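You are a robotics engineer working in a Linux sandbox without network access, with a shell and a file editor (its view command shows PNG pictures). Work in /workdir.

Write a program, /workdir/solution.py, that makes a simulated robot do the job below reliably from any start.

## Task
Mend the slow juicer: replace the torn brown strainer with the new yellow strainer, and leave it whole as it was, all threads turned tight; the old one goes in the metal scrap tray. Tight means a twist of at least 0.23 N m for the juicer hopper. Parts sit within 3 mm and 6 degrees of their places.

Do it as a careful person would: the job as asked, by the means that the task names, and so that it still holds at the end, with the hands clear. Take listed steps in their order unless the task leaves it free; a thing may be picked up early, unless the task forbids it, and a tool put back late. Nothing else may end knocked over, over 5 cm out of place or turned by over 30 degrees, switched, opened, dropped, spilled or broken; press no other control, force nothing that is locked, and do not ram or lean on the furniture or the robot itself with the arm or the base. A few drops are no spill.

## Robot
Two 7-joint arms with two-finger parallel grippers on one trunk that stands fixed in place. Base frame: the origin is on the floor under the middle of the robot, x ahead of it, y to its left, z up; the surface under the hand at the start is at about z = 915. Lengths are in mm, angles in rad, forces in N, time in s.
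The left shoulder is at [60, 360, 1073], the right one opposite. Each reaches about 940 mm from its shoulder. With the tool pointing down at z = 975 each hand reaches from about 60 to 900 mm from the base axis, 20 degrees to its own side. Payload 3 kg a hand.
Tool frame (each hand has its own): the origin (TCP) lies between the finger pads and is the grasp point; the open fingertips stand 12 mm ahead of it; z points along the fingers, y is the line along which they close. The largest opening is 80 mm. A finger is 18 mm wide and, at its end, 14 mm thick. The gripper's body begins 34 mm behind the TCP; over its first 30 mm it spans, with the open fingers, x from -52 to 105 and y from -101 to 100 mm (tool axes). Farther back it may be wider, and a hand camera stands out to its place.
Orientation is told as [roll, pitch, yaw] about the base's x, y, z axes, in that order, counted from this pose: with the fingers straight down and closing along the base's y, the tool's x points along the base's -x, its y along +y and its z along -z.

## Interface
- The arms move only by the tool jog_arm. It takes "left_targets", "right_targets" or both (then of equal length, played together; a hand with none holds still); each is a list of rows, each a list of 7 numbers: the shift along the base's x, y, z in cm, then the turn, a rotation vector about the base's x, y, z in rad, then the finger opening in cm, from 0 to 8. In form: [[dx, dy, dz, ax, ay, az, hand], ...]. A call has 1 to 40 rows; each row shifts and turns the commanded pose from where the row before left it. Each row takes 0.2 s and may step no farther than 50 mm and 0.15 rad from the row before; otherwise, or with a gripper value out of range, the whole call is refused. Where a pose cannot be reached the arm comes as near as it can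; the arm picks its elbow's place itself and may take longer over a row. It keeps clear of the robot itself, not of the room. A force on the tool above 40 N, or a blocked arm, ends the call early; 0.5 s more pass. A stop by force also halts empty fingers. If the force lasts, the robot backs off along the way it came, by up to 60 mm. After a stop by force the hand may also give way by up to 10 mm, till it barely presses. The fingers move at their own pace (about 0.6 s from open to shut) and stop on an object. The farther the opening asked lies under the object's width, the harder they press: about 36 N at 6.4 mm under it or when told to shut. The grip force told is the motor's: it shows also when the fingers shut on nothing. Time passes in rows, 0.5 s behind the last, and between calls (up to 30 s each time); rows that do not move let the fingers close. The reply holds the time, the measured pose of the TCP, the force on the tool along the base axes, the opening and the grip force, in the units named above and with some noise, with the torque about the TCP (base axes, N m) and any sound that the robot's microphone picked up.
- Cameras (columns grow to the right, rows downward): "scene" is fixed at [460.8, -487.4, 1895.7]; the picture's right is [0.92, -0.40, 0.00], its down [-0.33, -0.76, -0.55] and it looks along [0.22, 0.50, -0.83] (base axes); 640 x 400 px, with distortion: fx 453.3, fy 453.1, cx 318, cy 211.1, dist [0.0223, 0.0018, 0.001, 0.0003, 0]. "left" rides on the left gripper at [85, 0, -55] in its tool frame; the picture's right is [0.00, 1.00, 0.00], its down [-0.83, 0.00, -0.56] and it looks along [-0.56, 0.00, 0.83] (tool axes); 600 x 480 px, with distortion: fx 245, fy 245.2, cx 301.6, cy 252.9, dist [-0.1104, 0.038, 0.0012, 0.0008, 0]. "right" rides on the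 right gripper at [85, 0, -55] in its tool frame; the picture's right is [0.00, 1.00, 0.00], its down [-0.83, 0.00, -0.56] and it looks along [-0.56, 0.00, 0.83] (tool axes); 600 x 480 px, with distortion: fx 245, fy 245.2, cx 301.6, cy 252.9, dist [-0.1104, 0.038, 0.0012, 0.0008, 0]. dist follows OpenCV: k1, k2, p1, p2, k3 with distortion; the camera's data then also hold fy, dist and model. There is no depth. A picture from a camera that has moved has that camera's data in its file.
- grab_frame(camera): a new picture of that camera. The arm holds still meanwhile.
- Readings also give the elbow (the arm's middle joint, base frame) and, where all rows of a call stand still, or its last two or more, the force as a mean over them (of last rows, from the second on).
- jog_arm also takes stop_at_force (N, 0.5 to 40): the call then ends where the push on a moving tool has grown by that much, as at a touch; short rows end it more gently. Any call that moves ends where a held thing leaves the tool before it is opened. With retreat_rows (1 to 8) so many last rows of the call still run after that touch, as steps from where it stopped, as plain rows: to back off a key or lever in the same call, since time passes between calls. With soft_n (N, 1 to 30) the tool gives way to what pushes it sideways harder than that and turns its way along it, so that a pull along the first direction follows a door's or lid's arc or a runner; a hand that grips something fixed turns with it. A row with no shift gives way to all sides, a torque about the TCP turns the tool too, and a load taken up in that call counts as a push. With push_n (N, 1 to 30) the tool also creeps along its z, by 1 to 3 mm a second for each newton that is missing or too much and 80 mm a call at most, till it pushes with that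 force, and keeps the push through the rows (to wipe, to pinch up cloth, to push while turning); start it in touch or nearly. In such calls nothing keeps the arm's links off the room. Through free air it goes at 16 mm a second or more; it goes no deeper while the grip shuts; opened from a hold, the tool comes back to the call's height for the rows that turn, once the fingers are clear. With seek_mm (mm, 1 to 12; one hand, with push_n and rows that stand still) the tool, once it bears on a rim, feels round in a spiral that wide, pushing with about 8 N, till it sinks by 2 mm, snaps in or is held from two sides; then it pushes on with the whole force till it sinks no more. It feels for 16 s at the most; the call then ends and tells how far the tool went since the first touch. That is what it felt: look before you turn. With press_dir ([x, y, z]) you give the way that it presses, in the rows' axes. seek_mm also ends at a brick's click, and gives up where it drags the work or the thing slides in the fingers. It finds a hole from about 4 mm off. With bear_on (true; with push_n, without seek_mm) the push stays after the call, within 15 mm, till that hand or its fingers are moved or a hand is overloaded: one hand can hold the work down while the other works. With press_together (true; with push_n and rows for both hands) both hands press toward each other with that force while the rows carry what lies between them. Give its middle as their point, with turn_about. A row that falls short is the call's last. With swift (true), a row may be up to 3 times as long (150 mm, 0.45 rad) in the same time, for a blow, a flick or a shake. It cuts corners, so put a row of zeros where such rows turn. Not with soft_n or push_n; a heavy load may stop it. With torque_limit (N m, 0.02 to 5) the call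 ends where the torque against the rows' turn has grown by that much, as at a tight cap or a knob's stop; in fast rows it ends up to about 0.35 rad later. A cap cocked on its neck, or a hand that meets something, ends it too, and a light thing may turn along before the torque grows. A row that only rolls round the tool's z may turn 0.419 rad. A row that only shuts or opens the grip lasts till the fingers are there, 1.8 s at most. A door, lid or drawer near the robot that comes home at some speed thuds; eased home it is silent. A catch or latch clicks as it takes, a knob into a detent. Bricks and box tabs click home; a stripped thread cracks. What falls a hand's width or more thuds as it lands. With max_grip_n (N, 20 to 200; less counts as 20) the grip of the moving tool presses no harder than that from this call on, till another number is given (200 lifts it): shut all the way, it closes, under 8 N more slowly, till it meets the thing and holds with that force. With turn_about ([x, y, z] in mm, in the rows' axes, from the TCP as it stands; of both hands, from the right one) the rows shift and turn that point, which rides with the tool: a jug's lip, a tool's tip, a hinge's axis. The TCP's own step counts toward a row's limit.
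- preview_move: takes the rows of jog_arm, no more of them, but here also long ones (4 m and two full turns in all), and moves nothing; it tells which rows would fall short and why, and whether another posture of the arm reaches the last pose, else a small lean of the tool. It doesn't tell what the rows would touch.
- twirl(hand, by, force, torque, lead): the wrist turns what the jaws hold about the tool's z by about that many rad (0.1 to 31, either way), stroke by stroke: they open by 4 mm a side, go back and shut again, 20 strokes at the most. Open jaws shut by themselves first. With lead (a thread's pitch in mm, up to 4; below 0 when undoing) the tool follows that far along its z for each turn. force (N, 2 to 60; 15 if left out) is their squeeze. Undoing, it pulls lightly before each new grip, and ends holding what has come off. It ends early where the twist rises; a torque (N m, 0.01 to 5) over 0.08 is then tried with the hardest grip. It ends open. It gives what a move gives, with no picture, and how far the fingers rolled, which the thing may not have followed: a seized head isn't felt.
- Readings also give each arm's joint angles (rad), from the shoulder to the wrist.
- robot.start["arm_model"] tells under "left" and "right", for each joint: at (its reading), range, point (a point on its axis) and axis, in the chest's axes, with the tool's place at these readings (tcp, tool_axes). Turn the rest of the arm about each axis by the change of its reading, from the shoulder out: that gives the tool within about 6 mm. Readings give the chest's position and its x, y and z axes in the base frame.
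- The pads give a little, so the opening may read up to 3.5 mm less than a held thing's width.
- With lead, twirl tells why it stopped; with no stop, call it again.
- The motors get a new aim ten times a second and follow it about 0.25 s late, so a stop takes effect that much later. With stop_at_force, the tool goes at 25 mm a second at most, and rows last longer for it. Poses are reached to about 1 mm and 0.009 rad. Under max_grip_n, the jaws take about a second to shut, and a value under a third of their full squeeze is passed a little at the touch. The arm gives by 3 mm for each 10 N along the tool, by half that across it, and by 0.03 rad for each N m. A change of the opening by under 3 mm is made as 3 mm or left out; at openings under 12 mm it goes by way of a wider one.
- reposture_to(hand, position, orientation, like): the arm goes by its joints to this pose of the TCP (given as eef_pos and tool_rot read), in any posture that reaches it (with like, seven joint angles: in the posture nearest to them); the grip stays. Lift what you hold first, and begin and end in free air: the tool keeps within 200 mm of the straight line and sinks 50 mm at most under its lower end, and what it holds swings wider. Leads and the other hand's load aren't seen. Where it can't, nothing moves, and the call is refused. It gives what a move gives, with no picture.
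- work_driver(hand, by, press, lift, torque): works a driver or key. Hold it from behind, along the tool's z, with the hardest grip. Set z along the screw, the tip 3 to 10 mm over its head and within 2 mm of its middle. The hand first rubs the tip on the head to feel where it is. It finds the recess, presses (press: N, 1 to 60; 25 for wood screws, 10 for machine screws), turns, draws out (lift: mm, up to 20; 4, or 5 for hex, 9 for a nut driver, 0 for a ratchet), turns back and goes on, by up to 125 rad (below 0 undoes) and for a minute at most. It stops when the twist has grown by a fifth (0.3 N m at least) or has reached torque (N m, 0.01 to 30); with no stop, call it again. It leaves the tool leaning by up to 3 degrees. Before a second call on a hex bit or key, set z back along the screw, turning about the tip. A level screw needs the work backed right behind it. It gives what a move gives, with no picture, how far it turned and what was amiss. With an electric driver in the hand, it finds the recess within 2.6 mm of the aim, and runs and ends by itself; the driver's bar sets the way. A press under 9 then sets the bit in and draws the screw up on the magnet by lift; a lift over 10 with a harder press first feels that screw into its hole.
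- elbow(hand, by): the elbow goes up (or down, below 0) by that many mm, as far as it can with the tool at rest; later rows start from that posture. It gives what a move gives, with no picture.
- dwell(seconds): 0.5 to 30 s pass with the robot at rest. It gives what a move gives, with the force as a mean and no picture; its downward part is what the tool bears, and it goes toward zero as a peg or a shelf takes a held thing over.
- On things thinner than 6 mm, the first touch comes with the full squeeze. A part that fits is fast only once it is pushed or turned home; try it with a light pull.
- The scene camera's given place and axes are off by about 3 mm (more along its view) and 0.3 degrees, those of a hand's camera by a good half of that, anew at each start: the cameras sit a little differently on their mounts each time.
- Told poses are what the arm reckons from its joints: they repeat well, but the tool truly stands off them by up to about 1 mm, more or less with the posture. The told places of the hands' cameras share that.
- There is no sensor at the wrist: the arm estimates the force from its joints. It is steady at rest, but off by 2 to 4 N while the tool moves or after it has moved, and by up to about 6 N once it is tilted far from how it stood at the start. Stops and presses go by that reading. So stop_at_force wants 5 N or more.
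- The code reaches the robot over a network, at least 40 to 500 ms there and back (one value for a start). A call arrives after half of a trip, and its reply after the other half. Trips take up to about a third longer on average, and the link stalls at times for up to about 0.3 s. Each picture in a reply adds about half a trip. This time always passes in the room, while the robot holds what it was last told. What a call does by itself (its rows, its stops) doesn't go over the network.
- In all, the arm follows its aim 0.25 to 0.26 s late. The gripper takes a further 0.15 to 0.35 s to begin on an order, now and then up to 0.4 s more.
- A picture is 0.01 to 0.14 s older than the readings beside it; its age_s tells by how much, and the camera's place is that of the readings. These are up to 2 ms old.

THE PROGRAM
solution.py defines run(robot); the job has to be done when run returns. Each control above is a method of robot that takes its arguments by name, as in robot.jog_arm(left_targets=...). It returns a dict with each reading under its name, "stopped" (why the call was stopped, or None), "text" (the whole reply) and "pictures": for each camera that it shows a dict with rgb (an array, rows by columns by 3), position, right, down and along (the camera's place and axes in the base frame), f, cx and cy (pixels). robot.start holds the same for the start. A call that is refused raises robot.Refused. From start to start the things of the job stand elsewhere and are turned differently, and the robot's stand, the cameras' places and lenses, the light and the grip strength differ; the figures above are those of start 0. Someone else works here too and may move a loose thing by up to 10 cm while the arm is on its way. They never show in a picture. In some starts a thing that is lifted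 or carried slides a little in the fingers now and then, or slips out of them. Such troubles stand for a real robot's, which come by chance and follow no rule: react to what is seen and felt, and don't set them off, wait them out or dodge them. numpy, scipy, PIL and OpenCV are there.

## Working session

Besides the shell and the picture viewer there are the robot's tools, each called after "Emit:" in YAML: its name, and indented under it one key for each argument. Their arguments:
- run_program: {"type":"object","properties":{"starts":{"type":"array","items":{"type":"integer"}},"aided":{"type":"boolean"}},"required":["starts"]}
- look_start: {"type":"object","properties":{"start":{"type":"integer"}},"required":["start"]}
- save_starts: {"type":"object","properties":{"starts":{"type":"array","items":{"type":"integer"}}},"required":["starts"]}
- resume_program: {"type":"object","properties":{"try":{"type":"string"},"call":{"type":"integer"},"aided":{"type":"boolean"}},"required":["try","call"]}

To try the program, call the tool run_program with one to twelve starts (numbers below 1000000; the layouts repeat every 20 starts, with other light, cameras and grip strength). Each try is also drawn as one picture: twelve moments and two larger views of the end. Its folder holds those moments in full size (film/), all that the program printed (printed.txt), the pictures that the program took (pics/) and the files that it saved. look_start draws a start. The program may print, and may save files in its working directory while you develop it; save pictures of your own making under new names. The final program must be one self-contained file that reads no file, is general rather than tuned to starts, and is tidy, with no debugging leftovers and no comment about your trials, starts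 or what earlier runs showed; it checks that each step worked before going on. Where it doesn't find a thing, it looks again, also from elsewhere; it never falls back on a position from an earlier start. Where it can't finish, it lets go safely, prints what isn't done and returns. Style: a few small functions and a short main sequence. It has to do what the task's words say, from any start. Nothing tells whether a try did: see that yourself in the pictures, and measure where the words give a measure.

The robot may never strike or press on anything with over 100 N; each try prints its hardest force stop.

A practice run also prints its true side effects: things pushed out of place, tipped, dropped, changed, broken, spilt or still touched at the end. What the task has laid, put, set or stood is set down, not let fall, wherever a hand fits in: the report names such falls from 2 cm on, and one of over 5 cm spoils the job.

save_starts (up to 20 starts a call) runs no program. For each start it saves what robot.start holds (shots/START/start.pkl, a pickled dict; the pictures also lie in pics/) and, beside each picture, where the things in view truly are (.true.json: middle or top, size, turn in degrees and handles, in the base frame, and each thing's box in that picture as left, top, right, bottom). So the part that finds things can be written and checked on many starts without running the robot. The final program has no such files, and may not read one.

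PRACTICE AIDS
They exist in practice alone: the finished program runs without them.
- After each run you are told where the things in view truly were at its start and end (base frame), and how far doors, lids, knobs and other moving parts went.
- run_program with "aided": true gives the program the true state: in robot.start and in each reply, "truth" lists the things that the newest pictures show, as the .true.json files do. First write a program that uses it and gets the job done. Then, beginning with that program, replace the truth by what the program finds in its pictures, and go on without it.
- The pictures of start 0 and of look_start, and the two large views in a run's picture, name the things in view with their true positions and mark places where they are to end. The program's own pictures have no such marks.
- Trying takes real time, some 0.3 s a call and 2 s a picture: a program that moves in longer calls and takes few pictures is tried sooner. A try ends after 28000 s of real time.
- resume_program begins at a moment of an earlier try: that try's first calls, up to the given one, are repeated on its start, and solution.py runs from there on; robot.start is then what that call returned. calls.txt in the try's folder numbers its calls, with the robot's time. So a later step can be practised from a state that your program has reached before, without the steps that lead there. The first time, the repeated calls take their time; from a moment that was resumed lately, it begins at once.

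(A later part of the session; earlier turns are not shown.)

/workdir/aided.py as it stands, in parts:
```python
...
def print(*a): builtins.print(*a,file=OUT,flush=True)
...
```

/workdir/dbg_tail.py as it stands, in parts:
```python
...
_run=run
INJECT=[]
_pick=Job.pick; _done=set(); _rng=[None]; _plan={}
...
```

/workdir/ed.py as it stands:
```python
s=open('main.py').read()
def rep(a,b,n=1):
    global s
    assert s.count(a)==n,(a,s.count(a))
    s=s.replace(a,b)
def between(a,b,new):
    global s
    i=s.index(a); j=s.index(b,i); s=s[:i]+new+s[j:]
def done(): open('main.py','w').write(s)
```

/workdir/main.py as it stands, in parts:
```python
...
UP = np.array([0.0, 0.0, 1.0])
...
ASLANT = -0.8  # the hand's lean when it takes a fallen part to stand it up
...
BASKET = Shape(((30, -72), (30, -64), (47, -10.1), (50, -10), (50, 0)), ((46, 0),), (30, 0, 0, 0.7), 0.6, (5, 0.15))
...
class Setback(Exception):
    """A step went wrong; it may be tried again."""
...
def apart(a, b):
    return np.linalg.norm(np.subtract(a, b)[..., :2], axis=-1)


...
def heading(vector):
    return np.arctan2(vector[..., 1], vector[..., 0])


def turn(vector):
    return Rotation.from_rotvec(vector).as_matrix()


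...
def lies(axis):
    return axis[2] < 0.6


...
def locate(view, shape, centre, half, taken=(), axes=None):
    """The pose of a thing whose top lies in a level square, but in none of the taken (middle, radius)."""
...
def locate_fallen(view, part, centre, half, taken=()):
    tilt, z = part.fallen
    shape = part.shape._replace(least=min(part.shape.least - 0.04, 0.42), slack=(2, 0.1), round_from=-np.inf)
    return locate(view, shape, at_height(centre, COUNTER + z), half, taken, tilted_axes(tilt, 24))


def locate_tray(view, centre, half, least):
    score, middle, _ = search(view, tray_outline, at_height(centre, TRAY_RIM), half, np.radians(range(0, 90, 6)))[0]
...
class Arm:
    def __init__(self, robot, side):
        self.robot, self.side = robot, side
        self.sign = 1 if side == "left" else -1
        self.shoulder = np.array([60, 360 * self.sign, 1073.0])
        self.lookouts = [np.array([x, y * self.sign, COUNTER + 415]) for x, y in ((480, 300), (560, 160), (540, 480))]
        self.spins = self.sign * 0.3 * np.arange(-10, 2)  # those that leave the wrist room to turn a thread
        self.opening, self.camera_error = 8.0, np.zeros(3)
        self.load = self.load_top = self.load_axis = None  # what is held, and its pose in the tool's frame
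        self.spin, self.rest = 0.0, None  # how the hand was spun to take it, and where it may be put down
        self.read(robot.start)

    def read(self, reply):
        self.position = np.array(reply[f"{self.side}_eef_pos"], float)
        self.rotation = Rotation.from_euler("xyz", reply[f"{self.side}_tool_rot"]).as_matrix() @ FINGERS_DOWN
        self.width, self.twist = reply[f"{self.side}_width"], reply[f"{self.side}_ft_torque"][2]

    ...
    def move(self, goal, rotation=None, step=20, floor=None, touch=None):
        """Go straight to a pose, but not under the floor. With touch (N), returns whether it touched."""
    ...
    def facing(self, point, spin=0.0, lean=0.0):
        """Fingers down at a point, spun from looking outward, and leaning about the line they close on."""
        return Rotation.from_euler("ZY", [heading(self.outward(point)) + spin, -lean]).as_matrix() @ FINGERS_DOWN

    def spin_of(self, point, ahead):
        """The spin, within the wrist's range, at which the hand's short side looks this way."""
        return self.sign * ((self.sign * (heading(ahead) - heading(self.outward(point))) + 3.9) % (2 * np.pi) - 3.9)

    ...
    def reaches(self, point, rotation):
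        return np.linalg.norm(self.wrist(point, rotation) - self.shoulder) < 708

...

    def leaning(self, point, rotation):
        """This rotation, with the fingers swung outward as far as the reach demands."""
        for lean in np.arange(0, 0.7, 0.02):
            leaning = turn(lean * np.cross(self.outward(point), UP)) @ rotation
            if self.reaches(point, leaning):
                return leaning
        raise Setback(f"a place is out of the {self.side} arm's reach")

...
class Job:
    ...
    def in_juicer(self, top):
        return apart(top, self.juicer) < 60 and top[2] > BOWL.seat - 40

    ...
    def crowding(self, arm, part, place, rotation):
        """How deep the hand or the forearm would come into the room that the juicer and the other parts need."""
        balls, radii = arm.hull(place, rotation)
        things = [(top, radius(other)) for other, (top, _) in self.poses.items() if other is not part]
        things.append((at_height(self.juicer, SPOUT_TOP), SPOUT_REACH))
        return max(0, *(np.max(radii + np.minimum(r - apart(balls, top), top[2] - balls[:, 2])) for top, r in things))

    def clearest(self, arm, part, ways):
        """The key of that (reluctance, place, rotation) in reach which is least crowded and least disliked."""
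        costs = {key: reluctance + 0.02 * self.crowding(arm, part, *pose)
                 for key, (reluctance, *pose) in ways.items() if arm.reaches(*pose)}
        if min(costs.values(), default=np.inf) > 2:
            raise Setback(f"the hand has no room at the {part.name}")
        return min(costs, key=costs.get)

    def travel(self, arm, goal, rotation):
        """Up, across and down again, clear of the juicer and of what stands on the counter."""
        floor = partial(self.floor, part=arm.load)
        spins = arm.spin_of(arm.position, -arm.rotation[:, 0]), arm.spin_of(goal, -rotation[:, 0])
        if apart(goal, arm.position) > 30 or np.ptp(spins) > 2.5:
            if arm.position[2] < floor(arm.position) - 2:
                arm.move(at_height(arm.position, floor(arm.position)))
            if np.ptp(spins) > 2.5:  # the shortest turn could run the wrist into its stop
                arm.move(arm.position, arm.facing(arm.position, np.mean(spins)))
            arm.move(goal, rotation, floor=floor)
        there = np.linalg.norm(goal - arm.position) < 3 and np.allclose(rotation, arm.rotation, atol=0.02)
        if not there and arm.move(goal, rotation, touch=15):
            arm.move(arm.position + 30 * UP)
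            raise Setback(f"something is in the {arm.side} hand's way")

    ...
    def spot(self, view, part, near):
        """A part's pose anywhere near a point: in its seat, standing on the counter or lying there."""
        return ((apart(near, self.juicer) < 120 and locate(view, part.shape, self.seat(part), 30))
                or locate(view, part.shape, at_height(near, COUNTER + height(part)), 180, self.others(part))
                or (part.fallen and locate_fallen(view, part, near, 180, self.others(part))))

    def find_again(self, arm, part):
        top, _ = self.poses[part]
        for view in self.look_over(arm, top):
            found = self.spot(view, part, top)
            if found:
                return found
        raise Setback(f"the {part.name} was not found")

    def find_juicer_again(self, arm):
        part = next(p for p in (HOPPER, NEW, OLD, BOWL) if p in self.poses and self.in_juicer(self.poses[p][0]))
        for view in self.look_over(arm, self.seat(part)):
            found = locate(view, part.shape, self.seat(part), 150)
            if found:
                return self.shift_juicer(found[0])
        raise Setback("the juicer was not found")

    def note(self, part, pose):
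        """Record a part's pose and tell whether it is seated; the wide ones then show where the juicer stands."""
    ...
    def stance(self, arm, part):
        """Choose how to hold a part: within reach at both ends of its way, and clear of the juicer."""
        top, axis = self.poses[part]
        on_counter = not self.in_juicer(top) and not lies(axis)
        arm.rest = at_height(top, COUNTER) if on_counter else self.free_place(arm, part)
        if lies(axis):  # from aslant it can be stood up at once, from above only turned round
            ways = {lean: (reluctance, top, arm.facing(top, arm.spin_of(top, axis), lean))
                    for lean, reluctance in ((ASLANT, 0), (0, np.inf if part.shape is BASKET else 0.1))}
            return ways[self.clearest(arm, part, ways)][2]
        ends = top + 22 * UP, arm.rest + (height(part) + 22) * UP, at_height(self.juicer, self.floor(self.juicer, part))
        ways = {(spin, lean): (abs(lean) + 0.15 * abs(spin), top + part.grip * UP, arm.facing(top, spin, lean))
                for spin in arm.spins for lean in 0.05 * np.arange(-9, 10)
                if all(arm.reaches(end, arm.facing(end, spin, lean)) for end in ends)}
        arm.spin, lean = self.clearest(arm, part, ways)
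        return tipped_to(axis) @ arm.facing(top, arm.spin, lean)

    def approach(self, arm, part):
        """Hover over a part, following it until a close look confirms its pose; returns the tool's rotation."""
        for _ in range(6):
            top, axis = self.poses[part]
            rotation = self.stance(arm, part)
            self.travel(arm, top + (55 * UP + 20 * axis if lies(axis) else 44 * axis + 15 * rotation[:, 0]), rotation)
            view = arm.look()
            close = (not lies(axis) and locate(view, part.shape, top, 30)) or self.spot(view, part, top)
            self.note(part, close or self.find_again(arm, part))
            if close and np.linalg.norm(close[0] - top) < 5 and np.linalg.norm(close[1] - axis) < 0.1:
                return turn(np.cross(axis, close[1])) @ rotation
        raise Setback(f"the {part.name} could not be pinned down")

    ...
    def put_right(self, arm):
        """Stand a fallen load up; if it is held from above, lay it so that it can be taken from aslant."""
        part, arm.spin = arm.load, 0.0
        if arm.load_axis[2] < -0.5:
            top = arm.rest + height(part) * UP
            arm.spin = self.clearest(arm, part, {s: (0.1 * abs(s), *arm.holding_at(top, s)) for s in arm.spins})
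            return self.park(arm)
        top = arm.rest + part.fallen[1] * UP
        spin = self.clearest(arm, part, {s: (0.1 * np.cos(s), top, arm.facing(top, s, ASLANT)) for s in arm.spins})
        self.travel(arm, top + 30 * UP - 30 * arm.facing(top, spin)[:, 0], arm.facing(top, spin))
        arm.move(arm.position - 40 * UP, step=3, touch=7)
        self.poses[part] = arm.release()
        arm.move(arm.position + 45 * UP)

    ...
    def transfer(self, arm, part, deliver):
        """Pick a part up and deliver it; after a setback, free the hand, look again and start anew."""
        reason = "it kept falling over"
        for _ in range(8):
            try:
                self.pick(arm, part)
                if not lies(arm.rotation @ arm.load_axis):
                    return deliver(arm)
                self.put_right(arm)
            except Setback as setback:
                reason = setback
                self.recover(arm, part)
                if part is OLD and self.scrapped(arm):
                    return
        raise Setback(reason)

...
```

```bash
cd /workdir; for s in 9 11 2 14 6; do echo == $s; awk '/INJECT|slipped/{f=1} f' runs/027_start$s/out.txt | grep -E "INJECT|^>|FIT|leant|SETB" | head -$([ $s = 14 ] && echo 34 || echo 12) | cut -c1-120; done; grep -H -B1 "slipped" runs/027*/out.txt | grep STOP | cut -c1-90;  grep TWIST runs/027_start15/out.txt
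```

```text
== 9
INJECT auger [ 790.4  245.9 1131.1]
SETBACK insert injected
> recover left auger
> find_again left auger
  NOFIT SCREW 0.40 [851.7 188.1 987. ] [ 0. -0.] err [-19.3   1.1   9. ]
  FIT SCREW 0.49 [903.1 205.4 949.1] [48.8 27.1] err [ 1.4  1.4 -1. ]
> pick left auger
SETBACK pick the hand has no room at the auger
> recover left auger
> pick left auger
SETBACK pick the hand has no room at the auger
> recover left auger
== 11
INJECT auger [ 789.5  242.5 1114.4]
SETBACK insert injected
> recover left auger
> find_again left auger
  NOFIT SCREW 0.32 [767.6 150.7 987. ] [0. 0.] err [-24.4  11.7   9. ]
  FIT SCREW 0.40 [824.7 148.6 948.9] [54.2 15.2] err [-1.4  0.   0.3]
> pick left auger
SETBACK pick the hand has no room at the auger
> recover left auger
> pick left auger
SETBACK pick the hand has no room at the auger
> recover left auger
== 2
INJECT pusher [ 599.1  305.9 1253.2]
SETBACK set_down injected
> recover left pusher
> find_again left pusher
  NOFIT PLUG 0.25 [603.3 210.4 995. ] [-0.  0.] err [-234.7  444.4   14. ]
  NOFIT PLUG 0.32 [464.1 339.4 946.1] [-54.9  15.5] err [-335.6  562.6    1.5]
  NOFIT PLUG 0.21 [536.1 264.7 994.9] [-0.  0.] err [-301.9  498.7   13.9]
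  FIT PLUG 0.38 [641.6 451.9 945.9] [ 48.8 -29.2] err [-2.305e+02  7.063e+02 -1.000e-01]
> pick left pusher
  NOFIT PLUG 0.27 [589.6 566.5 995. ] [-0.  0.] err [-248.3  800.5   14. ]
  NOFIT PLUG 0.32 [473.  495.9 946. ] [-49.3  28.6] err [-330.6  709.9    0.9]
> find_again left pusher
== 14
SETBACK pick the auger slipped out of the fingers
> recover left auger
> find_again left auger
  FIT SCREW 0.52 [ 603.    96.3 1128. ] [-0.  0.] err [ 3.  -0.7  0. ]
> pick left auger
  FIT SCREW 0.55 [ 601.4   96.9 1128. ] [ 0. -0.] err [ 1.4 -0.1 -0. ]
> set_down left [790. 258. 915.]
INJECT auger [ 766.5  238.9 1160.6]
SETBACK set_down injected
> recover left auger
> find_again left auger
  NOFIT SCREW 0.30 [641.5 310.9 987. ] [0. 0.] err [-53.5  39.9   8. ]
  FIT SCREW 0.49 [665.6 290.4 949.1] [-48.1  29.7] err [0.8 0.7 0.3]
> pick left auger
  NOFIT SCREW 0.27 [722.  260.3 987. ] [-0. -0.] err [ 27.  -10.7   8. ]
  FIT SCREW 0.60 [666.1 289.5 948.7] [-47.7  29.6] err [ 1.1 -0.1 -1.5]
> put_right left
> pick left auger
  NOFIT SCREW 0.32 [683.7 309.2 987. ] [0. 0.] err [-105.3   52.2    8. ]
  FIT SCREW 0.58 [755.2 257.3 948.7] [-55.9   0.8] err [ 1.4 -0.1 -2.1]
> put_right left
> pick left auger
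  NOFIT SCREW 0.35 [778.2 252.1 987. ] [0. 0.] err [-9.8 -2.9  9. ]
  FIT SCREW 0.55 [753.6 253.6 948.8] [-56.3  -1. ] err [ 1.  -0.7  0.1]
  131 l8 t=299.8 p=[759.2, 253.2, 946.7] r=[-0.007, 0.777, -3.124] F=[-2.6, 1.6, 1.4] Tz=-0.1 w=44.9  ['the left forearm
> put_right left
> set_down left [790. 258. 915.]
> pick left auger
  FIT SCREW 0.57 [788.6 258.9 987. ] [-0.  0.] err [ 0.6 -1.1  0. ]
> set_down left [791.  258.3 915. ]
> calibrate right [ 601.1   97.2 1118. ]
  FIT BASKET 0.82 [ 602.2   97.1 1119.1] [-0.  0.] err [1.2 0.1 1.1]
  FIT BASKET 0.77 [ 600.4   97.1 1119.4] [ 0. -0.] err [-0.6  0.1  1.4]
  FIT BASKET 0.79 [ 599.8   99.  1119.3] [ 0. -0.] err [-1.2  2.   1.3]
== 6
INJECT hopper [ 799.6  382.4 1127. ]
SETBACK insert injected
> recover left hopper
> find_again left hopper
  FIT FUNNEL 0.74 [799.7 382.6 999.6] [0.2 0.3] err [ 0.6 -0.6  0.1]
> pick left hopper
  FIT FUNNEL 0.75 [ 799.8  383.1 1000. ] [-0.1  0.3] err [ 0.9 -0.1  0.5]
  FIT FUNNEL 0.74 [ 799.5  383.6 1020.7] [-0.   0.2] err [0.5 0.5 0.2]
> install left
> insert left
SETBACK insert the hopper slipped out of the fingers
> recover left hopper
runs/027_start0/out.txt-  238 l5 t=395.0 p=[778.1, 534.0, 1010.5] r=[0.0, -0.002, 0.239] F
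runs/027_start14/out.txt-  70 l6 t=161.3 p=[601.5, 96.9, 1150.7] r=[-0.002, -0.003, -0.452
runs/027_start6/out.txt-  200 l7 t=401.8 p=[800.0, 382.9, 1083.3] r=[-0.002, 0.004, 0.037]
  TWIST -0.24 -68.0
  TWIST -0.08 -68.0
  TWIST 0.38 -68.0
  TWIST 0.13 -72.0
  TWIST 0.42 -75.0
  TWIST 0.73 -77.0
```

```bash
cd /workdir; cat > e.py <<'EOF'
from ed import *
between("        if lies(axis):  # from aslant","        ends = top","""        if lies(axis):  # from aslant it can be stood up at once, from above only turned round
            spin = arm.spin_of(top, axis)
            ways = [(0, top, arm.facing(top, spin, ASLANT))]
            if part.shape is not BASKET:
                ways.append((0.1, top, arm.leaning(top + 22 * axis, arm.facing(top, spin))))
            return ways[self.clearest(arm, part, dict(enumerate(ways)))][2]
""")
rep("""            close = (not lies(axis) and locate(view, part.shape, top, 30)) or self.spot(view, part, top)
            self.note(part, close or self.find_again(arm, part))
""","""            close = not lies(axis) and locate(view, part.shape, top, 30)
            if not close and self.in_juicer(top):
                self.find_juicer_again(arm)
                continue
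            close = close or self.spot(view, part, top)
            self.note(part, close or self.find_again(arm, part))
""")
rep("""        self.travel(arm, top + 30 * UP - 30 * arm.facing(top, spin)[:, 0], arm.facing(top, spin))
        arm.move(arm.position - 40 * UP, step=3, touch=7)
""","""        ahead = -arm.facing(top, spin)[:, 0]
        about = turn(UP * (heading(ahead) - heading(arm.rotation @ arm.load_axis)))
        self.travel(arm, top + 30 * ahead + 40 * UP, about @ arm.rotation)
        arm.move(arm.position - 55 * UP, step=3, touch=7)
""")
rep("""            except Setback as setback:
                print(f"The {arm.side} hand is not clear""","""            except (Setback, arm.robot.Refused) as setback:
                print(f"The {arm.side} hand is not clear""")
done()
EOF
python e.py; grep "forearm" runs/027_*/out.txt | cut -c1-40,120-260; cat main.py > solution.py; sed "s/^INJECT=\[\]/INJECT=['auger','auger in','auger out','pusher in','pusher out','hopper in','hopper out']/" dbg_tail.py >> solution.py; python -c "import solution; print(solution.INJECT)"; rm -f out.txt
```

```text
runs/027_start14/out.txt:  131 l8 t=299.w=44.9  ['the left forearm leant on something, up to 4 N']
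['auger', 'auger in', 'auger out', 'pusher in', 'pusher out', 'hopper in', 'hopper out']
```

Emit:
run_program:
  starts: [9,11,16,17,18,19,21,22]
  aided: true

```text
start 9: the program ran to its end; ended at 388 s after 209 calls; force stops 1, the hardest at 40 N; side effects: none; picture: runs/028_start9/film.png
truly, at the start (base frame, mm): slow juicer middle [636.0, 50.0, 1017.0], turned -94.0 degrees; new yellow strainer middle [533.0, 268.0, 957.0], turned 161.0 degrees; juicer pusher middle [636.0, 51.0, 1180.0], turned -94.0 degrees; juicer hopper middle [636.0, 51.0, 1152.0], turned -94.0 degrees; torn brown strainer middle [636.0, 51.0, 1082.0], turned -94.0 degrees; scrap tray top [595.0, -249.0, 919.0], turned -98.0 degrees
truly, at the end (base frame, mm): slow juicer middle [636.0, 50.0, 1017.0], turned -94.0 degrees; new yellow strainer middle [637.0, 52.0, 1082.0], turned 169.0 degrees; juicer auger middle [780.0, 160.0, 942.0], turned -72.0 degrees; juicer pusher middle [749.0, 521.0, 955.0], turned -53.0 degrees; juicer hopper middle [797.0, 385.0, 957.0], turned -64.0 degrees; torn brown strainer middle [594.0, -249.0, 955.0], turned -118.0 degrees; scrap tray top [595.0, -249.0, 919.0], turned -98.0 degrees; metal scrap tray middle [595.0, -249.0, 929.0], turned -98.0 degrees; small white board middle [613.0, 320.0, 919.0], turned -75.0 degrees
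truly, parts that move: hand coffee mill crank turns from 0 (shut) to 360 (open) degrees: 0 at the start, 0 to 0 on the way, 0 at the end; salad spinner lid turns from 0 (shut) to 100 (open) degrees: -0 at the start, -0 to -0 on the way, -0 at the end; hand coffee mill grounds drawer slides from 0 (shut) to 75 (open) mm: 0 at the start, 0 to 0 on the way, 0 at the end; salad spinner basket turns from 0 (shut) to 90 (open) degrees: 0 at the start, 0 to 0 on the way, 0 at the end; salad spinner crank turns from 0 (shut) to 360 (open) degrees: -0 at the start, -0 to -0 on the way, -0 at the end
drop ['auger in'] [ 790.4  246.4 1131.6]
setback: injected
setback: something is in the left hand's way
setback: something is in the left hand's way
setback: something is in the left hand's way
setback: something is in the left hand's way
setback: something is in the left hand's way
setback: something is in the left hand's way
setback: something is in the left hand's way
Stopped because something is in the left hand's way. Not done: fit the auger; fit the hopper; fit the pusher.

start 11: the program ran to its end; ended at 411 s after 250 calls; force stops 0; side effects: none; picture: runs/028_start11/film.png
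truly, at the start (base frame, mm): slow juicer middle [558.0, 74.0, 1017.0], turned -89.0 degrees; new yellow strainer middle [552.0, 347.0, 960.0], turned 43.0 degrees; juicer pusher middle [558.0, 75.0, 1180.0], turned -89.0 degrees; juicer hopper middle [558.0, 75.0, 1152.0], turned -89.0 degrees; torn brown strainer middle [558.0, 75.0, 1082.0], turned -89.0 degrees; scrap tray top [593.0, -181.0, 919.0], turned -100.0 degrees; metal scrap tray middle [593.0, -181.0, 929.0], turned -100.0 degrees; small white board middle [568.0, 295.0, 919.0], turned -77.0 degrees
truly, at the end (base frame, mm): slow juicer middle [558.0, 75.0, 1017.0], turned -91.0 degrees; new yellow strainer middle [559.0, 77.0, 1082.0], turned 11.0 degrees; juicer pusher middle [557.0, 76.0, 1180.0], turned -92.0 degrees; juicer hopper middle [558.0, 76.0, 1152.0], turned -47.0 degrees; torn brown strainer middle [591.0, -183.0, 955.0], turned -112.0 degrees; scrap tray top [593.0, -181.0, 919.0], turned -100.0 degrees; small white board middle [568.0, 295.0, 919.0], turned -77.0 degrees; metal scrap tray middle [593.0, -181.0, 929.0], turned -100.0 degrees
truly, parts that move: hand coffee mill crank turns from 0 (shut) to 360 (open) degrees: 0 at the start, 0 to 0 on the way, 0 at the end; salad spinner lid turns from 0 (shut) to 100 (open) degrees: -0 at the start, -0 to -0 on the way, -0 at the end; hand coffee mill grounds drawer slides from 0 (shut) to 75 (open) mm: 0 at the start, 0 to 0 on the way, 0 at the end; salad spinner basket turns from 0 (shut) to 90 (open) degrees: 0 at the start, 0 to 0 on the way, 0 at the end; salad spinner crank turns from 0 (shut) to 360 (open) degrees: -0 at the start, -0 to -0 on the way, -0 at the end
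drop ['hopper out'] [ 714.   275.4 1139.5]
setback: injected

start 16: the program ran to its end; ended at 440 s after 248 calls; force stops 0; side effects: none; picture: runs/028_start16/film.png
truly, at the start (base frame, mm): slow juicer middle [592.0, 77.0, 1017.0], turned -107.0 degrees; new yellow strainer middle [543.0, 356.0, 957.0], turned 111.0 degrees; juicer pusher middle [592.0, 78.0, 1180.0], turned -107.0 degrees; juicer hopper middle [592.0, 78.0, 1152.0], turned -107.0 degrees; torn brown strainer middle [592.0, 78.0, 1082.0], turned -107.0 degrees; scrap tray top [547.0, -198.0, 919.0], turned -89.0 degrees
truly, at the end (base frame, mm): slow juicer middle [591.0, 77.0, 1017.0], turned -109.0 degrees; new yellow strainer middle [592.0, 79.0, 1082.0], turned 83.0 degrees; juicer pusher middle [592.0, 79.0, 1180.0], turned -108.0 degrees; juicer hopper middle [592.0, 78.0, 1152.0], turned -107.0 degrees; torn brown strainer middle [547.0, -198.0, 955.0], turned -129.0 degrees; scrap tray top [547.0, -198.0, 919.0], turned -89.0 degrees; metal scrap tray middle [547.0, -198.0, 929.0], turned -89.0 degrees; small white board middle [635.0, 344.0, 919.0], turned -96.0 degrees
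truly, parts that move: hand coffee mill crank turns from 0 (shut) to 360 (open) degrees: 0 at the start, 0 to 0 on the way, 0 at the end; salad spinner lid turns from 0 (shut) to 100 (open) degrees: -0 at the start, -0 to -0 on the way, -0 at the end; hand coffee mill grounds drawer slides from 0 (shut) to 75 (open) mm: 0 at the start, 0 to 0 on the way, 0 at the end; salad spinner basket turns from 0 (shut) to 90 (open) degrees: 0 at the start, 0 to 0 on the way, 0 at the end; salad spinner crank turns from 0 (shut) to 360 (open) degrees: -0 at the start, -0 to -0 on the way, -0 at the end
drop ['pusher in'] [ 747.1  456.4 1148.6]
setback: injected

start 17: the program ran to its end; ended at 170 s after 104 calls; force stops 0; side effects: none; picture: runs/028_start17/film.png
truly, at the start (base frame, mm): slow juicer middle [577.0, 60.0, 1017.0], turned -126.0 degrees; new yellow strainer middle [584.0, 374.0, 960.0], turned -96.0 degrees; juicer pusher middle [578.0, 61.0, 1180.0], turned -126.0 degrees; juicer hopper middle [578.0, 61.0, 1152.0], turned -126.0 degrees; torn brown strainer middle [578.0, 61.0, 1082.0], turned -126.0 degrees; scrap tray top [585.0, -227.0, 919.0], turned -78.0 degrees
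truly, at the end (base frame, mm): slow juicer middle [577.0, 60.0, 1017.0], turned -126.0 degrees; new yellow strainer middle [584.0, 374.0, 960.0], turned -96.0 degrees; juicer auger middle [586.0, 67.0, 1101.0], turned -124.0 degrees; juicer pusher middle [750.0, 510.0, 955.0], turned -83.0 degrees; juicer hopper middle [799.0, 373.0, 957.0], turned -95.0 degrees; torn brown strainer middle [586.0, 67.0, 1087.0], turned -122.0 degrees; scrap tray top [585.0, -227.0, 919.0], turned -78.0 degrees; metal scrap tray middle [585.0, -227.0, 929.0], turned -78.0 degrees; small white board middle [613.0, 309.0, 919.0], turned -90.0 degrees
truly, parts that move: salad spinner lid turns from 0 (shut) to 100 (open) degrees: -0 at the start, -0 to -0 on the way, -0 at the end; hand coffee mill grounds drawer slides from 0 (shut) to 75 (open) mm: 0 at the start, 0 to 0 on the way, 0 at the end; salad spinner basket turns from 0 (shut) to 90 (open) degrees: 0 at the start, 0 to 0 on the way, 0 at the end; salad spinner crank turns from 0 (shut) to 360 (open) degrees: -0 at the start, -0 to -0 on the way, -0 at the end
drop ['auger out'] [ 626.8  100.7 1211.5]
setback: injected
setback: the hand has no room at the auger
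setback: the hand has no room at the auger
setback: the hand has no room at the auger
setback: the hand has no room at the auger
setback: the hand has no room at the auger
setback: the hand has no room at the auger
setback: the hand has no room at the auger
Stopped because the hand has no room at the auger. Not done: take the auger off; put the torn strainer in the tray; fit the new strainer; fit the auger; fit the hopper; fit the pusher.

start 18: the program ran to its end; ended at 139 s after 82 calls; force stops 0; side effects: none; picture: runs/028_start18/film.png
truly, at the start (base frame, mm): slow juicer middle [545.0, 109.0, 1017.0], turned -98.0 degrees; new yellow strainer middle [563.0, 317.0, 960.0], turned 59.0 degrees; juicer pusher middle [545.0, 110.0, 1180.0], turned -98.0 degrees; juicer hopper middle [545.0, 110.0, 1152.0], turned -98.0 degrees; torn brown strainer middle [545.0, 110.0, 1082.0], turned -98.0 degrees; scrap tray top [499.0, -181.0, 919.0], turned -87.0 degrees; metal scrap tray middle [499.0, -181.0, 929.0], turned -87.0 degrees; small white board middle [524.0, 351.0, 919.0], turned -66.0 degrees
truly, at the end (base frame, mm): slow juicer middle [545.0, 109.0, 1017.0], turned -98.0 degrees; new yellow strainer middle [561.0, 318.0, 960.0], turned 58.0 degrees; juicer pusher middle [633.0, 176.0, 941.0], turned -179.0 degrees; juicer hopper middle [545.0, 110.0, 1153.0], turned -98.0 degrees; torn brown strainer middle [545.0, 110.0, 1082.0], turned -98.0 degrees; scrap tray top [499.0, -181.0, 919.0], turned -87.0 degrees; small white board middle [524.0, 351.0, 919.0], turned -66.0 degrees; metal scrap tray middle [499.0, -181.0, 929.0], turned -87.0 degrees
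truly, parts that move: salad spinner lid turns from 0 (shut) to 100 (open) degrees: -0 at the start, -0 to -0 on the way, -0 at the end; salad spinner crank turns from 0 (shut) to 360 (open) degrees: -0 at the start, -0 to -0 on the way, -0 at the end; salad spinner basket turns from 0 (shut) to 90 (open) degrees: 0 at the start, 0 to 0 on the way, 0 at the end; hand coffee mill crank turns from 0 (shut) to 360 (open) degrees: 0 at the start, 0 to 0 on the way, 0 at the end
drop ['pusher out'] [ 635.   370.7 1141.4]
setback: injected
setback: something is in the left hand's way
setback: something is in the left hand's way
setback: something is in the left hand's way
setback: something is in the left hand's way
setback: something is in the left hand's way
setback: something is in the left hand's way
setback: something is in the left hand's way
Stopped because something is in the left hand's way. Not done: take the pusher off; take the hopper off; take the auger off; put the torn strainer in the tray; fit the new strainer; fit the auger; fit the hopper; fit the pusher.

start 19: the program ran to its end; ended at 356 s after 210 calls; force stops 1, the hardest at 40 N; side effects: none; picture: runs/028_start19/film.png
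truly, at the start (base frame, mm): slow juicer middle [590.0, 38.0, 1017.0], turned -74.0 degrees; new yellow strainer middle [580.0, 401.0, 957.0], turned 53.0 degrees; juicer pusher middle [590.0, 39.0, 1180.0], turned -74.0 degrees; juicer hopper middle [590.0, 39.0, 1152.0], turned -74.0 degrees; torn brown strainer middle [590.0, 39.0, 1082.0], turned -74.0 degrees; scrap tray top [560.0, -244.0, 919.0], turned -92.0 degrees; small white board middle [593.0, 303.0, 919.0], turned -104.0 degrees
truly, at the end (base frame, mm): slow juicer middle [590.0, 38.0, 1017.0], turned -74.0 degrees; new yellow strainer middle [590.0, 40.0, 1082.0], turned 16.0 degrees; juicer auger middle [729.0, 82.0, 942.0], turned -10.0 degrees; juicer pusher middle [747.0, 494.0, 955.0], turned -32.0 degrees; juicer hopper middle [798.0, 359.0, 957.0], turned -43.0 degrees; torn brown strainer middle [558.0, -244.0, 955.0], turned -98.0 degrees; scrap tray top [560.0, -244.0, 919.0], turned -92.0 degrees; metal scrap tray middle [560.0, -244.0, 929.0], turned -92.0 degrees; small white board middle [593.0, 303.0, 919.0], turned -104.0 degrees
truly, parts that move: hand coffee mill crank turns from 0 (shut) to 360 (open) degrees: 0 at the start, 0 to 0 on the way, 0 at the end; salad spinner lid turns from 0 (shut) to 100 (open) degrees: -0 at the start, -0 to -0 on the way, -0 at the end; salad spinner basket turns from 0 (shut) to 90 (open) degrees: 0 at the start, 0 to 0 on the way, 0 at the end; hand coffee mill grounds drawer slides from 0 (shut) to 75 (open) mm: 0 at the start, 0 to 0 on the way, 0 at the end; salad spinner crank turns from 0 (shut) to 360 (open) degrees: -0 at the start, -0 to -0 on the way, -0 at the end
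drop ['auger in'] [ 705.8  146.9 1211.9]
setback: injected
setback: something is in the left hand's way
setback: something is in the left hand's way
setback: something is in the left hand's way
setback: something is in the left hand's way
setback: something is in the left hand's way
setback: something is in the left hand's way
setback: something is in the left hand's way
Stopped because something is in the left hand's way. Not done: fit the auger; fit the hopper; fit the pusher.

start 21: the program ran to its end; ended at 475 s after 251 calls; force stops 0; side effects: none; picture: runs/028_start21/film.png
truly, at the start (base frame, mm): slow juicer middle [554.0, 112.0, 1017.0], turned -91.0 degrees; new yellow strainer middle [474.0, 363.0, 958.0], turned -16.0 degrees; juicer pusher middle [554.0, 113.0, 1180.0], turned -91.0 degrees; juicer hopper middle [554.0, 113.0, 1152.0], turned -91.0 degrees; torn brown strainer middle [554.0, 113.0, 1082.0], turned -91.0 degrees; scrap tray top [503.0, -164.0, 919.0], turned -97.0 degrees; metal scrap tray middle [503.0, -164.0, 929.0], turned -97.0 degrees
truly, at the end (base frame, mm): slow juicer middle [554.0, 112.0, 1017.0], turned -96.0 degrees; new yellow strainer middle [554.0, 113.0, 1082.0], turned -47.0 degrees; juicer pusher middle [553.0, 113.0, 1180.0], turned -90.0 degrees; juicer hopper middle [554.0, 114.0, 1152.0], turned -94.0 degrees; torn brown strainer middle [500.0, -166.0, 955.0], turned -109.0 degrees; scrap tray top [503.0, -164.0, 919.0], turned -97.0 degrees; small white board middle [562.0, 382.0, 919.0], turned -94.0 degrees; metal scrap tray middle [503.0, -164.0, 929.0], turned -97.0 degrees
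truly, parts that move: salad spinner lid turns from 0 (shut) to 100 (open) degrees: -0 at the start, -0 to -0 on the way, -0 at the end; hand coffee mill grounds drawer slides from 0 (shut) to 75 (open) mm: 0 at the start, 0 to 0 on the way, 0 at the end; salad spinner basket turns from 0 (shut) to 90 (open) degrees: 0 at the start, 0 to 0 on the way, 0 at the end; salad spinner crank turns from 0 (shut) to 360 (open) degrees: -0 at the start, -0 to -0 on the way, -0 at the end; hand coffee mill crank turns from 0 (shut) to 360 (open) degrees: 0 at the start, 0 to 0 on the way, 0 at the end
drop ['hopper in'] [ 789.   461.9 1127.5]
setback: injected

start 22: the program ran to its end; ended at 355 s after 210 calls; force stops 1, the hardest at 41 N; side effects: none; picture: runs/028_start22/film.png
truly, at the start (base frame, mm): slow juicer middle [523.0, 131.0, 1017.0], turned -95.0 degrees; new yellow strainer middle [553.0, 457.0, 958.0], turned -150.0 degrees; juicer pusher middle [523.0, 132.0, 1180.0], turned -95.0 degrees; juicer hopper middle [523.0, 132.0, 1152.0], turned -95.0 degrees; torn brown strainer middle [523.0, 132.0, 1082.0], turned -95.0 degrees; scrap tray top [516.0, -132.0, 919.0], turned -113.0 degrees; metal scrap tray middle [516.0, -132.0, 929.0], turned -113.0 degrees; orange t-shirt middle [523.0, 619.0, 947.0], its own corners (two of the hem, then the upper outer ends) [[444.0, 615.0, 916.0], [516.0, 623.0, 916.0], [572.0, 521.0, 916.0], [468.0, 696.0, 916.0]], the middle of its top edge [607.0, 596.0, 920.0], 20% lying open
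truly, at the end (base frame, mm): slow juicer middle [523.0, 130.0, 1017.0], turned -95.0 degrees; new yellow strainer middle [523.0, 132.0, 1082.0], turned 173.0 degrees; juicer auger middle [895.0, 420.0, 943.0], turned 62.0 degrees; juicer pusher middle [701.0, 579.0, 955.0], turned -47.0 degrees; juicer hopper middle [791.0, 466.0, 957.0], turned -60.0 degrees; torn brown strainer middle [516.0, -132.0, 955.0], turned -115.0 degrees; scrap tray top [516.0, -132.0, 919.0], turned -113.0 degrees; small white board middle [573.0, 361.0, 919.0], turned -106.0 degrees; metal scrap tray middle [516.0, -132.0, 929.0], turned -113.0 degrees
truly, parts that move: salad spinner lid turns from 0 (shut) to 100 (open) degrees: -0 at the start, -0 to 1.1 on the way, 1.1 at the end; salad spinner basket turns from 0 (shut) to 90 (open) degrees: 0 at the start, -0.2 to 0 on the way, -0.2 at the end; salad spinner crank turns from 0 (shut) to 360 (open) degrees: -0 at the start, -0 to -0 on the way, 0 at the end; hand coffee mill grounds drawer slides from 0 (shut) to 75 (open) mm: 0 at the start, 0 to 0 on the way, 0 at the end; nutcracker lever turns from 0 (shut) to 85 (open) degrees: 85 at the start, 85 to 85 on the way, 85 at the end
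setback: something is in the left hand's way
setback: something is in the left hand's way
setback: something is in the left hand's way
setback: something is in the left hand's way
setback: something is in the left hand's way
setback: the left hand did not get where it was sent
setback: something is in the left hand's way
Stopped because something is in the left hand's way. Not done: fit the auger; fit the hopper; fit the pusher.
```

```bash
cd /workdir; for s in 9 22; do echo == $s; awk '/INJECT/{f=1} f' runs/028_start$s/out.txt | grep -vE "PIC|NOFIT" | head -$([ $s = 9 ] && echo 42 || echo 24) | cut -c1-135; done; grep TWIST runs/028_start11/out.txt
```

```text
== 9
INJECT auger [ 790.4  246.4 1131.6]
SETBACK insert injected
> recover left auger
  162 l2 t=312.1 p=[790.4, 246.4, 1131.6] r=[-0.004, 0.005, -0.16] F=[1.5, -0.4, -1.7] Tz=0.0 w=45.2  
  163 l1 t=313.0 p=[790.4, 246.4, 1131.6] r=[-0.004, 0.005, -0.16] F=[1.5, -0.3, -1.6] Tz=-0.02 w=45.2  
> find_again left auger
  164 l1 t=314.1 p=[790.6, 246.2, 1137.0] r=[0.003, -0.005, -0.152] F=[-0.2, -0.2, -0.7] Tz=0.05 w=45.2  
  165 l1 t=315.1 p=[790.5, 246.0, 1137.2] r=[0.003, -0.005, -0.152] F=[0.6, -0.2, -1.1] Tz=0.03 w=45.2  
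  FIT SCREW 0.41 [771.2 194.2 987. ] [ 0. -0.] err [-8.8 34.2  9. ]
> pick left auger
  167 l2 t=316.9 p=[790.5, 246.0, 1137.1] r=[0.003, -0.005, -0.152] F=[0.6, 0.0, -1.1] Tz=0.06 w=45.2  
  168 l14 t=320.6 p=[773.3, 209.8, 1108.6] r=[0.002, 0.0, -1.728] F=[0.5, 0.6, 0.0] Tz=-0.05 w=45.2  
  169 l4 t=324.4 p=[773.6, 209.1, 1031.1] r=[0.002, 0.0, -1.728] F=[0.4, -0.6, -2.4] Tz=0.02 w=45.2  
  170 l1 t=325.3 p=[773.5, 209.1, 1030.8] r=[0.0, 0.0, -1.728] F=[0.5, -0.4, -2.6] Tz=0.05 w=45.2  
  FIT SCREW 0.58 [778.4 126.6 948.7] [ -3.9 -56. ] err [ 0.8  1.8 -0.5]
  172 l4 t=331.1 p=[773.9, 209.5, 1107.9] r=[0.0, 0.0, -1.728] F=[1.5, 0.1, -0.8] Tz=-0.09 w=45.2  
  173 l8 t=333.6 p=[776.6, 106.4, 1150.6] r=[0.093, -0.03, -1.637] F=[0.5, 2.5, -1.9] Tz=-0.08 w=45.2  
  174 l8 t=337.5 p=[776.4, 107.2, 1088.4] r=[0.037, -0.019, -1.644] F=[1.4, 0.0, -0.9] Tz=-0.04 w=45.2 STOP in row 5 (left hand): the f
  175 l2 t=338.8 p=[777.3, 106.8, 1117.6] r=[0.061, -0.017, -1.644] F=[1.6, 1.5, -2.1] Tz=-0.24 w=45.2  
SETBACK pick something is in the left hand's way
> recover left auger
  176 l2 t=339.9 p=[777.3, 106.6, 1117.7] r=[0.061, -0.017, -1.644] F=[1.8, 1.3, -2.1] Tz=-0.23 w=45.2  
  177 l1 t=340.8 p=[777.3, 106.6, 1117.7] r=[0.061, -0.017, -1.644] F=[1.9, 1.3, -2.1] Tz=-0.22 w=45.2  
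> pick left auger
  178 l2 t=341.9 p=[777.3, 106.6, 1117.7] r=[0.061, -0.017, -1.644] F=[1.9, 1.3, -2.1] Tz=-0.24 w=45.2  
  179 l6 t=344.4 p=[776.7, 107.2, 1088.2] r=[0.033, -0.012, -1.64] F=[2.6, 1.1, 6.1] Tz=-0.09 w=45.2 STOP in row 3 (left hand): the for
  180 l2 t=345.6 p=[776.9, 107.2, 1118.2] r=[0.061, -0.021, -1.643] F=[1.5, 0.1, -1.5] Tz=-0.07 w=45.2  
SETBACK pick something is in the left hand's way
> recover left auger
  181 l2 t=346.7 p=[777.1, 107.2, 1118.5] r=[0.063, -0.021, -1.642] F=[2.5, -0.4, -1.8] Tz=-0.04 w=45.2  
  182 l1 t=347.6 p=[777.1, 107.3, 1118.5] r=[0.063, -0.021, -1.641] F=[2.5, -0.4, -1.7] Tz=-0.06 w=45.2  
> pick left auger
  183 l2 t=348.7 p=[777.1, 107.3, 1118.5] r=[0.063, -0.021, -1.642] F=[2.6, -0.4, -1.8] Tz=-0.05 w=45.2  
  184 l6 t=350.9 p=[776.8, 107.1, 1089.7] r=[0.045, -0.007, -1.642] F=[1.9, 0.9, -2.3] Tz=0.19 w=45.2 STOP in row 2 (left hand): the fo
  185 l2 t=352.0 p=[776.2, 107.1, 1119.8] r=[0.066, -0.012, -1.642] F=[0.9, -0.3, -1.1] Tz=-0.07 w=45.2  
SETBACK pick something is in the left hand's way
> recover left auger
  186 l2 t=353.1 p=[776.2, 107.1, 1119.8] r=[0.066, -0.012, -1.642] F=[0.3, 0.0, -0.1] Tz=-0.08 w=45.2  
  187 l1 t=354.0 p=[776.2, 107.1, 1119.7] r=[0.066, -0.012, -1.642] F=[0.3, -0.2, -0.2] Tz=-0.09 w=45.2  
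> pick left auger
  188 l2 t=355.1 p=[776.2, 107.1, 1119.7] r=[0.066, -0.012, -1.642] F=[0.3, 0.0, -0.1] Tz=-0.08 w=45.2  
  189 l6 t=357.8 p=[776.2, 107.9, 1088.0] r=[0.028, -0.011, -1.635] F=[1.9, -1.8, 0.0] Tz=0.04 w=45.2 STOP in row 3 (left hand): the fo
== 22
INJECT auger 4.875397206110288
> recover left auger
  166 l2 t=291.0 p=[798.4, 326.0, 1066.4] r=[0.141, -0.58, -0.082] F=[1.1, 0.4, -1.1] Tz=0.06 w=45.2  
  167 l1 t=291.8 p=[798.4, 326.0, 1066.4] r=[0.141, -0.58, -0.082] F=[1.0, 0.5, -1.1] Tz=0.05 w=45.2  
> find_again left auger
  168 l5 t=295.1 p=[798.2, 326.2, 1136.9] r=[-0.003, -0.007, -0.049] F=[0.3, -0.1, -1.8] Tz=-0.2 w=45.2  
  169 l1 t=295.9 p=[798.2, 326.1, 1136.5] r=[-0.003, -0.007, -0.049] F=[0.3, -0.2, -1.7] Tz=-0.28 w=45.2  
  FIT SCREW 0.37 [926.4 399.8 948.9] [ 47.8 -29.8] err [ 1.4 -1.4 -0.8]
> pick left auger
  171 l2 t=300.7 p=[798.1, 326.1, 1136.5] r=[-0.003, -0.007, -0.049] F=[0.2, 0.0, -1.7] Tz=-0.27 w=45.2  
  172 l11 t=303.5 p=[943.0, 388.3, 1050.9] r=[0.333, -0.454, -0.635] F=[-2.0, -0.5, -2.6] Tz=0.17 w=44.9  
  173 l3 t=306.2 p=[942.9, 391.1, 1020.4] r=[0.34, -0.433, -0.633] F=[-2.9, -1.6, -0.1] Tz=0.15 w=45.2 STOP in row 3 (left hand): the f
  174 l2 t=307.2 p=[943.2, 389.9, 1048.1] r=[0.323, -0.447, -0.632] F=[-2.6, -2.3, -4.0] Tz=-0.06 w=44.1  
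SETBACK pick something is in the left hand's way
> recover left auger
  175 l2 t=308.2 p=[943.2, 389.9, 1048.1] r=[0.323, -0.447, -0.632] F=[-1.7, -2.5, -4.4] Tz=-0.07 w=44.5  
  176 l1 t=308.9 p=[943.4, 389.7, 1048.6] r=[0.345, -0.466, -0.644] F=[-0.5, -3.1, -4.5] Tz=-0.05 w=44.5  
> pick left auger
  177 l2 t=309.9 p=[943.4, 389.7, 1048.6] r=[0.345, -0.466, -0.644] F=[-0.9, -2.6, -4.2] Tz=-0.06 w=44.5  
  178 l3 t=312.6 p=[943.1, 390.9, 1020.6] r=[0.337, -0.435, -0.625] F=[-3.1, 1.6, 2.6] Tz=0.13 w=45.2 STOP in row 3 (left hand): the fo
  179 l2 t=313.6 p=[943.0, 390.2, 1049.2] r=[0.333, -0.448, -0.632] F=[-0.2, -0.4, -1.5] Tz=0.0 w=44.9  
SETBACK pick something is in the left hand's way
> recover left auger
  180 l2 t=314.6 p=[943.0, 390.2, 1049.2] r=[0.333, -0.448, -0.632] F=[-1.2, -0.1, -1.1] Tz=0.04 w=44.9  
  TWIST -0.18 -89.0
  TWIST -0.08 -89.0
  TWIST 0.40 -89.0
  TWIST 0.93 -90.0
  TWIST 0.55 -91.0
```

```bash
cd /workdir; cat > e.py <<'EOF'
from ed import *
between("        if lies(axis):  # from aslant","        ends = top","""        if lies(axis):  # from aslant it can be stood up at once, from above only moved and turned round
            facing = partial(arm.facing, top, arm.spin_of(top, axis))
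            ways = [(0, top, facing(ASLANT))]
            if part.shape is not BASKET:
                ways += [(0.1 + 0.3 * np.hypot(lean, roll), top, turn(roll * axis) @ facing(lean))
                         for lean in (-0.35, 0, 0.35) for roll in (-0.4, 0, 0.4)]
            return ways[self.clearest(arm, part, dict(enumerate(ways)))][2]
""")
between("    def clearest(","    def travel(",'''    def clearest(self, arm, part, ways):
        """The key of that (reluctance, place, rotation) in reach which is least crowded and least disliked."""
        costs = {key: reluctance + 0.02 * self.crowding(arm, part, *pose) + 2 * arm.was_blocked(*pose)
                 for key, (reluctance, *pose) in ways.items() if arm.reaches(*pose)}
        if min(costs.values(), default=np.inf) > 2:
            raise Setback(f"the hand has no room at the {part.name}")
        return min(costs, key=costs.get)

''')
rep("""            arm.move(arm.position + 30 * UP)
            raise""","""            arm.blocked.append((goal, rotation))
            arm.move(arm.position + 30 * UP)
            raise""")
rep("""    def leaning(""","""    def was_blocked(self, point, rotation):
        return any(apart(point, there) < 40 and np.allclose(rotation, way, atol=0.2) for there, way in self.blocked)

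    def leaning(""")
rep("""        self.read(robot.start)
""","""        self.blocked = []  # the poses on the way to which the hand has met something
        self.read(robot.start)
""")
rep("if arm.load_axis[2] < -0.5:","if arm.load_axis[2] < -0.7:")
between("        top = arm.rest + part.fallen[1] * UP","        arm.move(arm.position - 55","""        tilt, z = part.fallen
        top = arm.rest + z * UP
        spin = self.clearest(arm, part, {s: (0.1 * np.cos(s), top, arm.facing(top, s, ASLANT)) for s in arm.spins})
        lean = np.arccos(-arm.load_axis[2]) - tilt
        self.travel(arm, top + 40 * UP - 30 * arm.facing(top, spin)[:, 0], arm.facing(top, spin, lean))
""")
done()
EOF
python e.py; cat main.py > solution.py; sed "s/^INJECT=\[\]/INJECT=['auger in','auger in','pusher in']/" dbg_tail.py >> solution.py; python -c "import solution; print(solution.INJECT)"; rm -f out.txt
```

```text
['auger in', 'auger in', 'pusher in']
```

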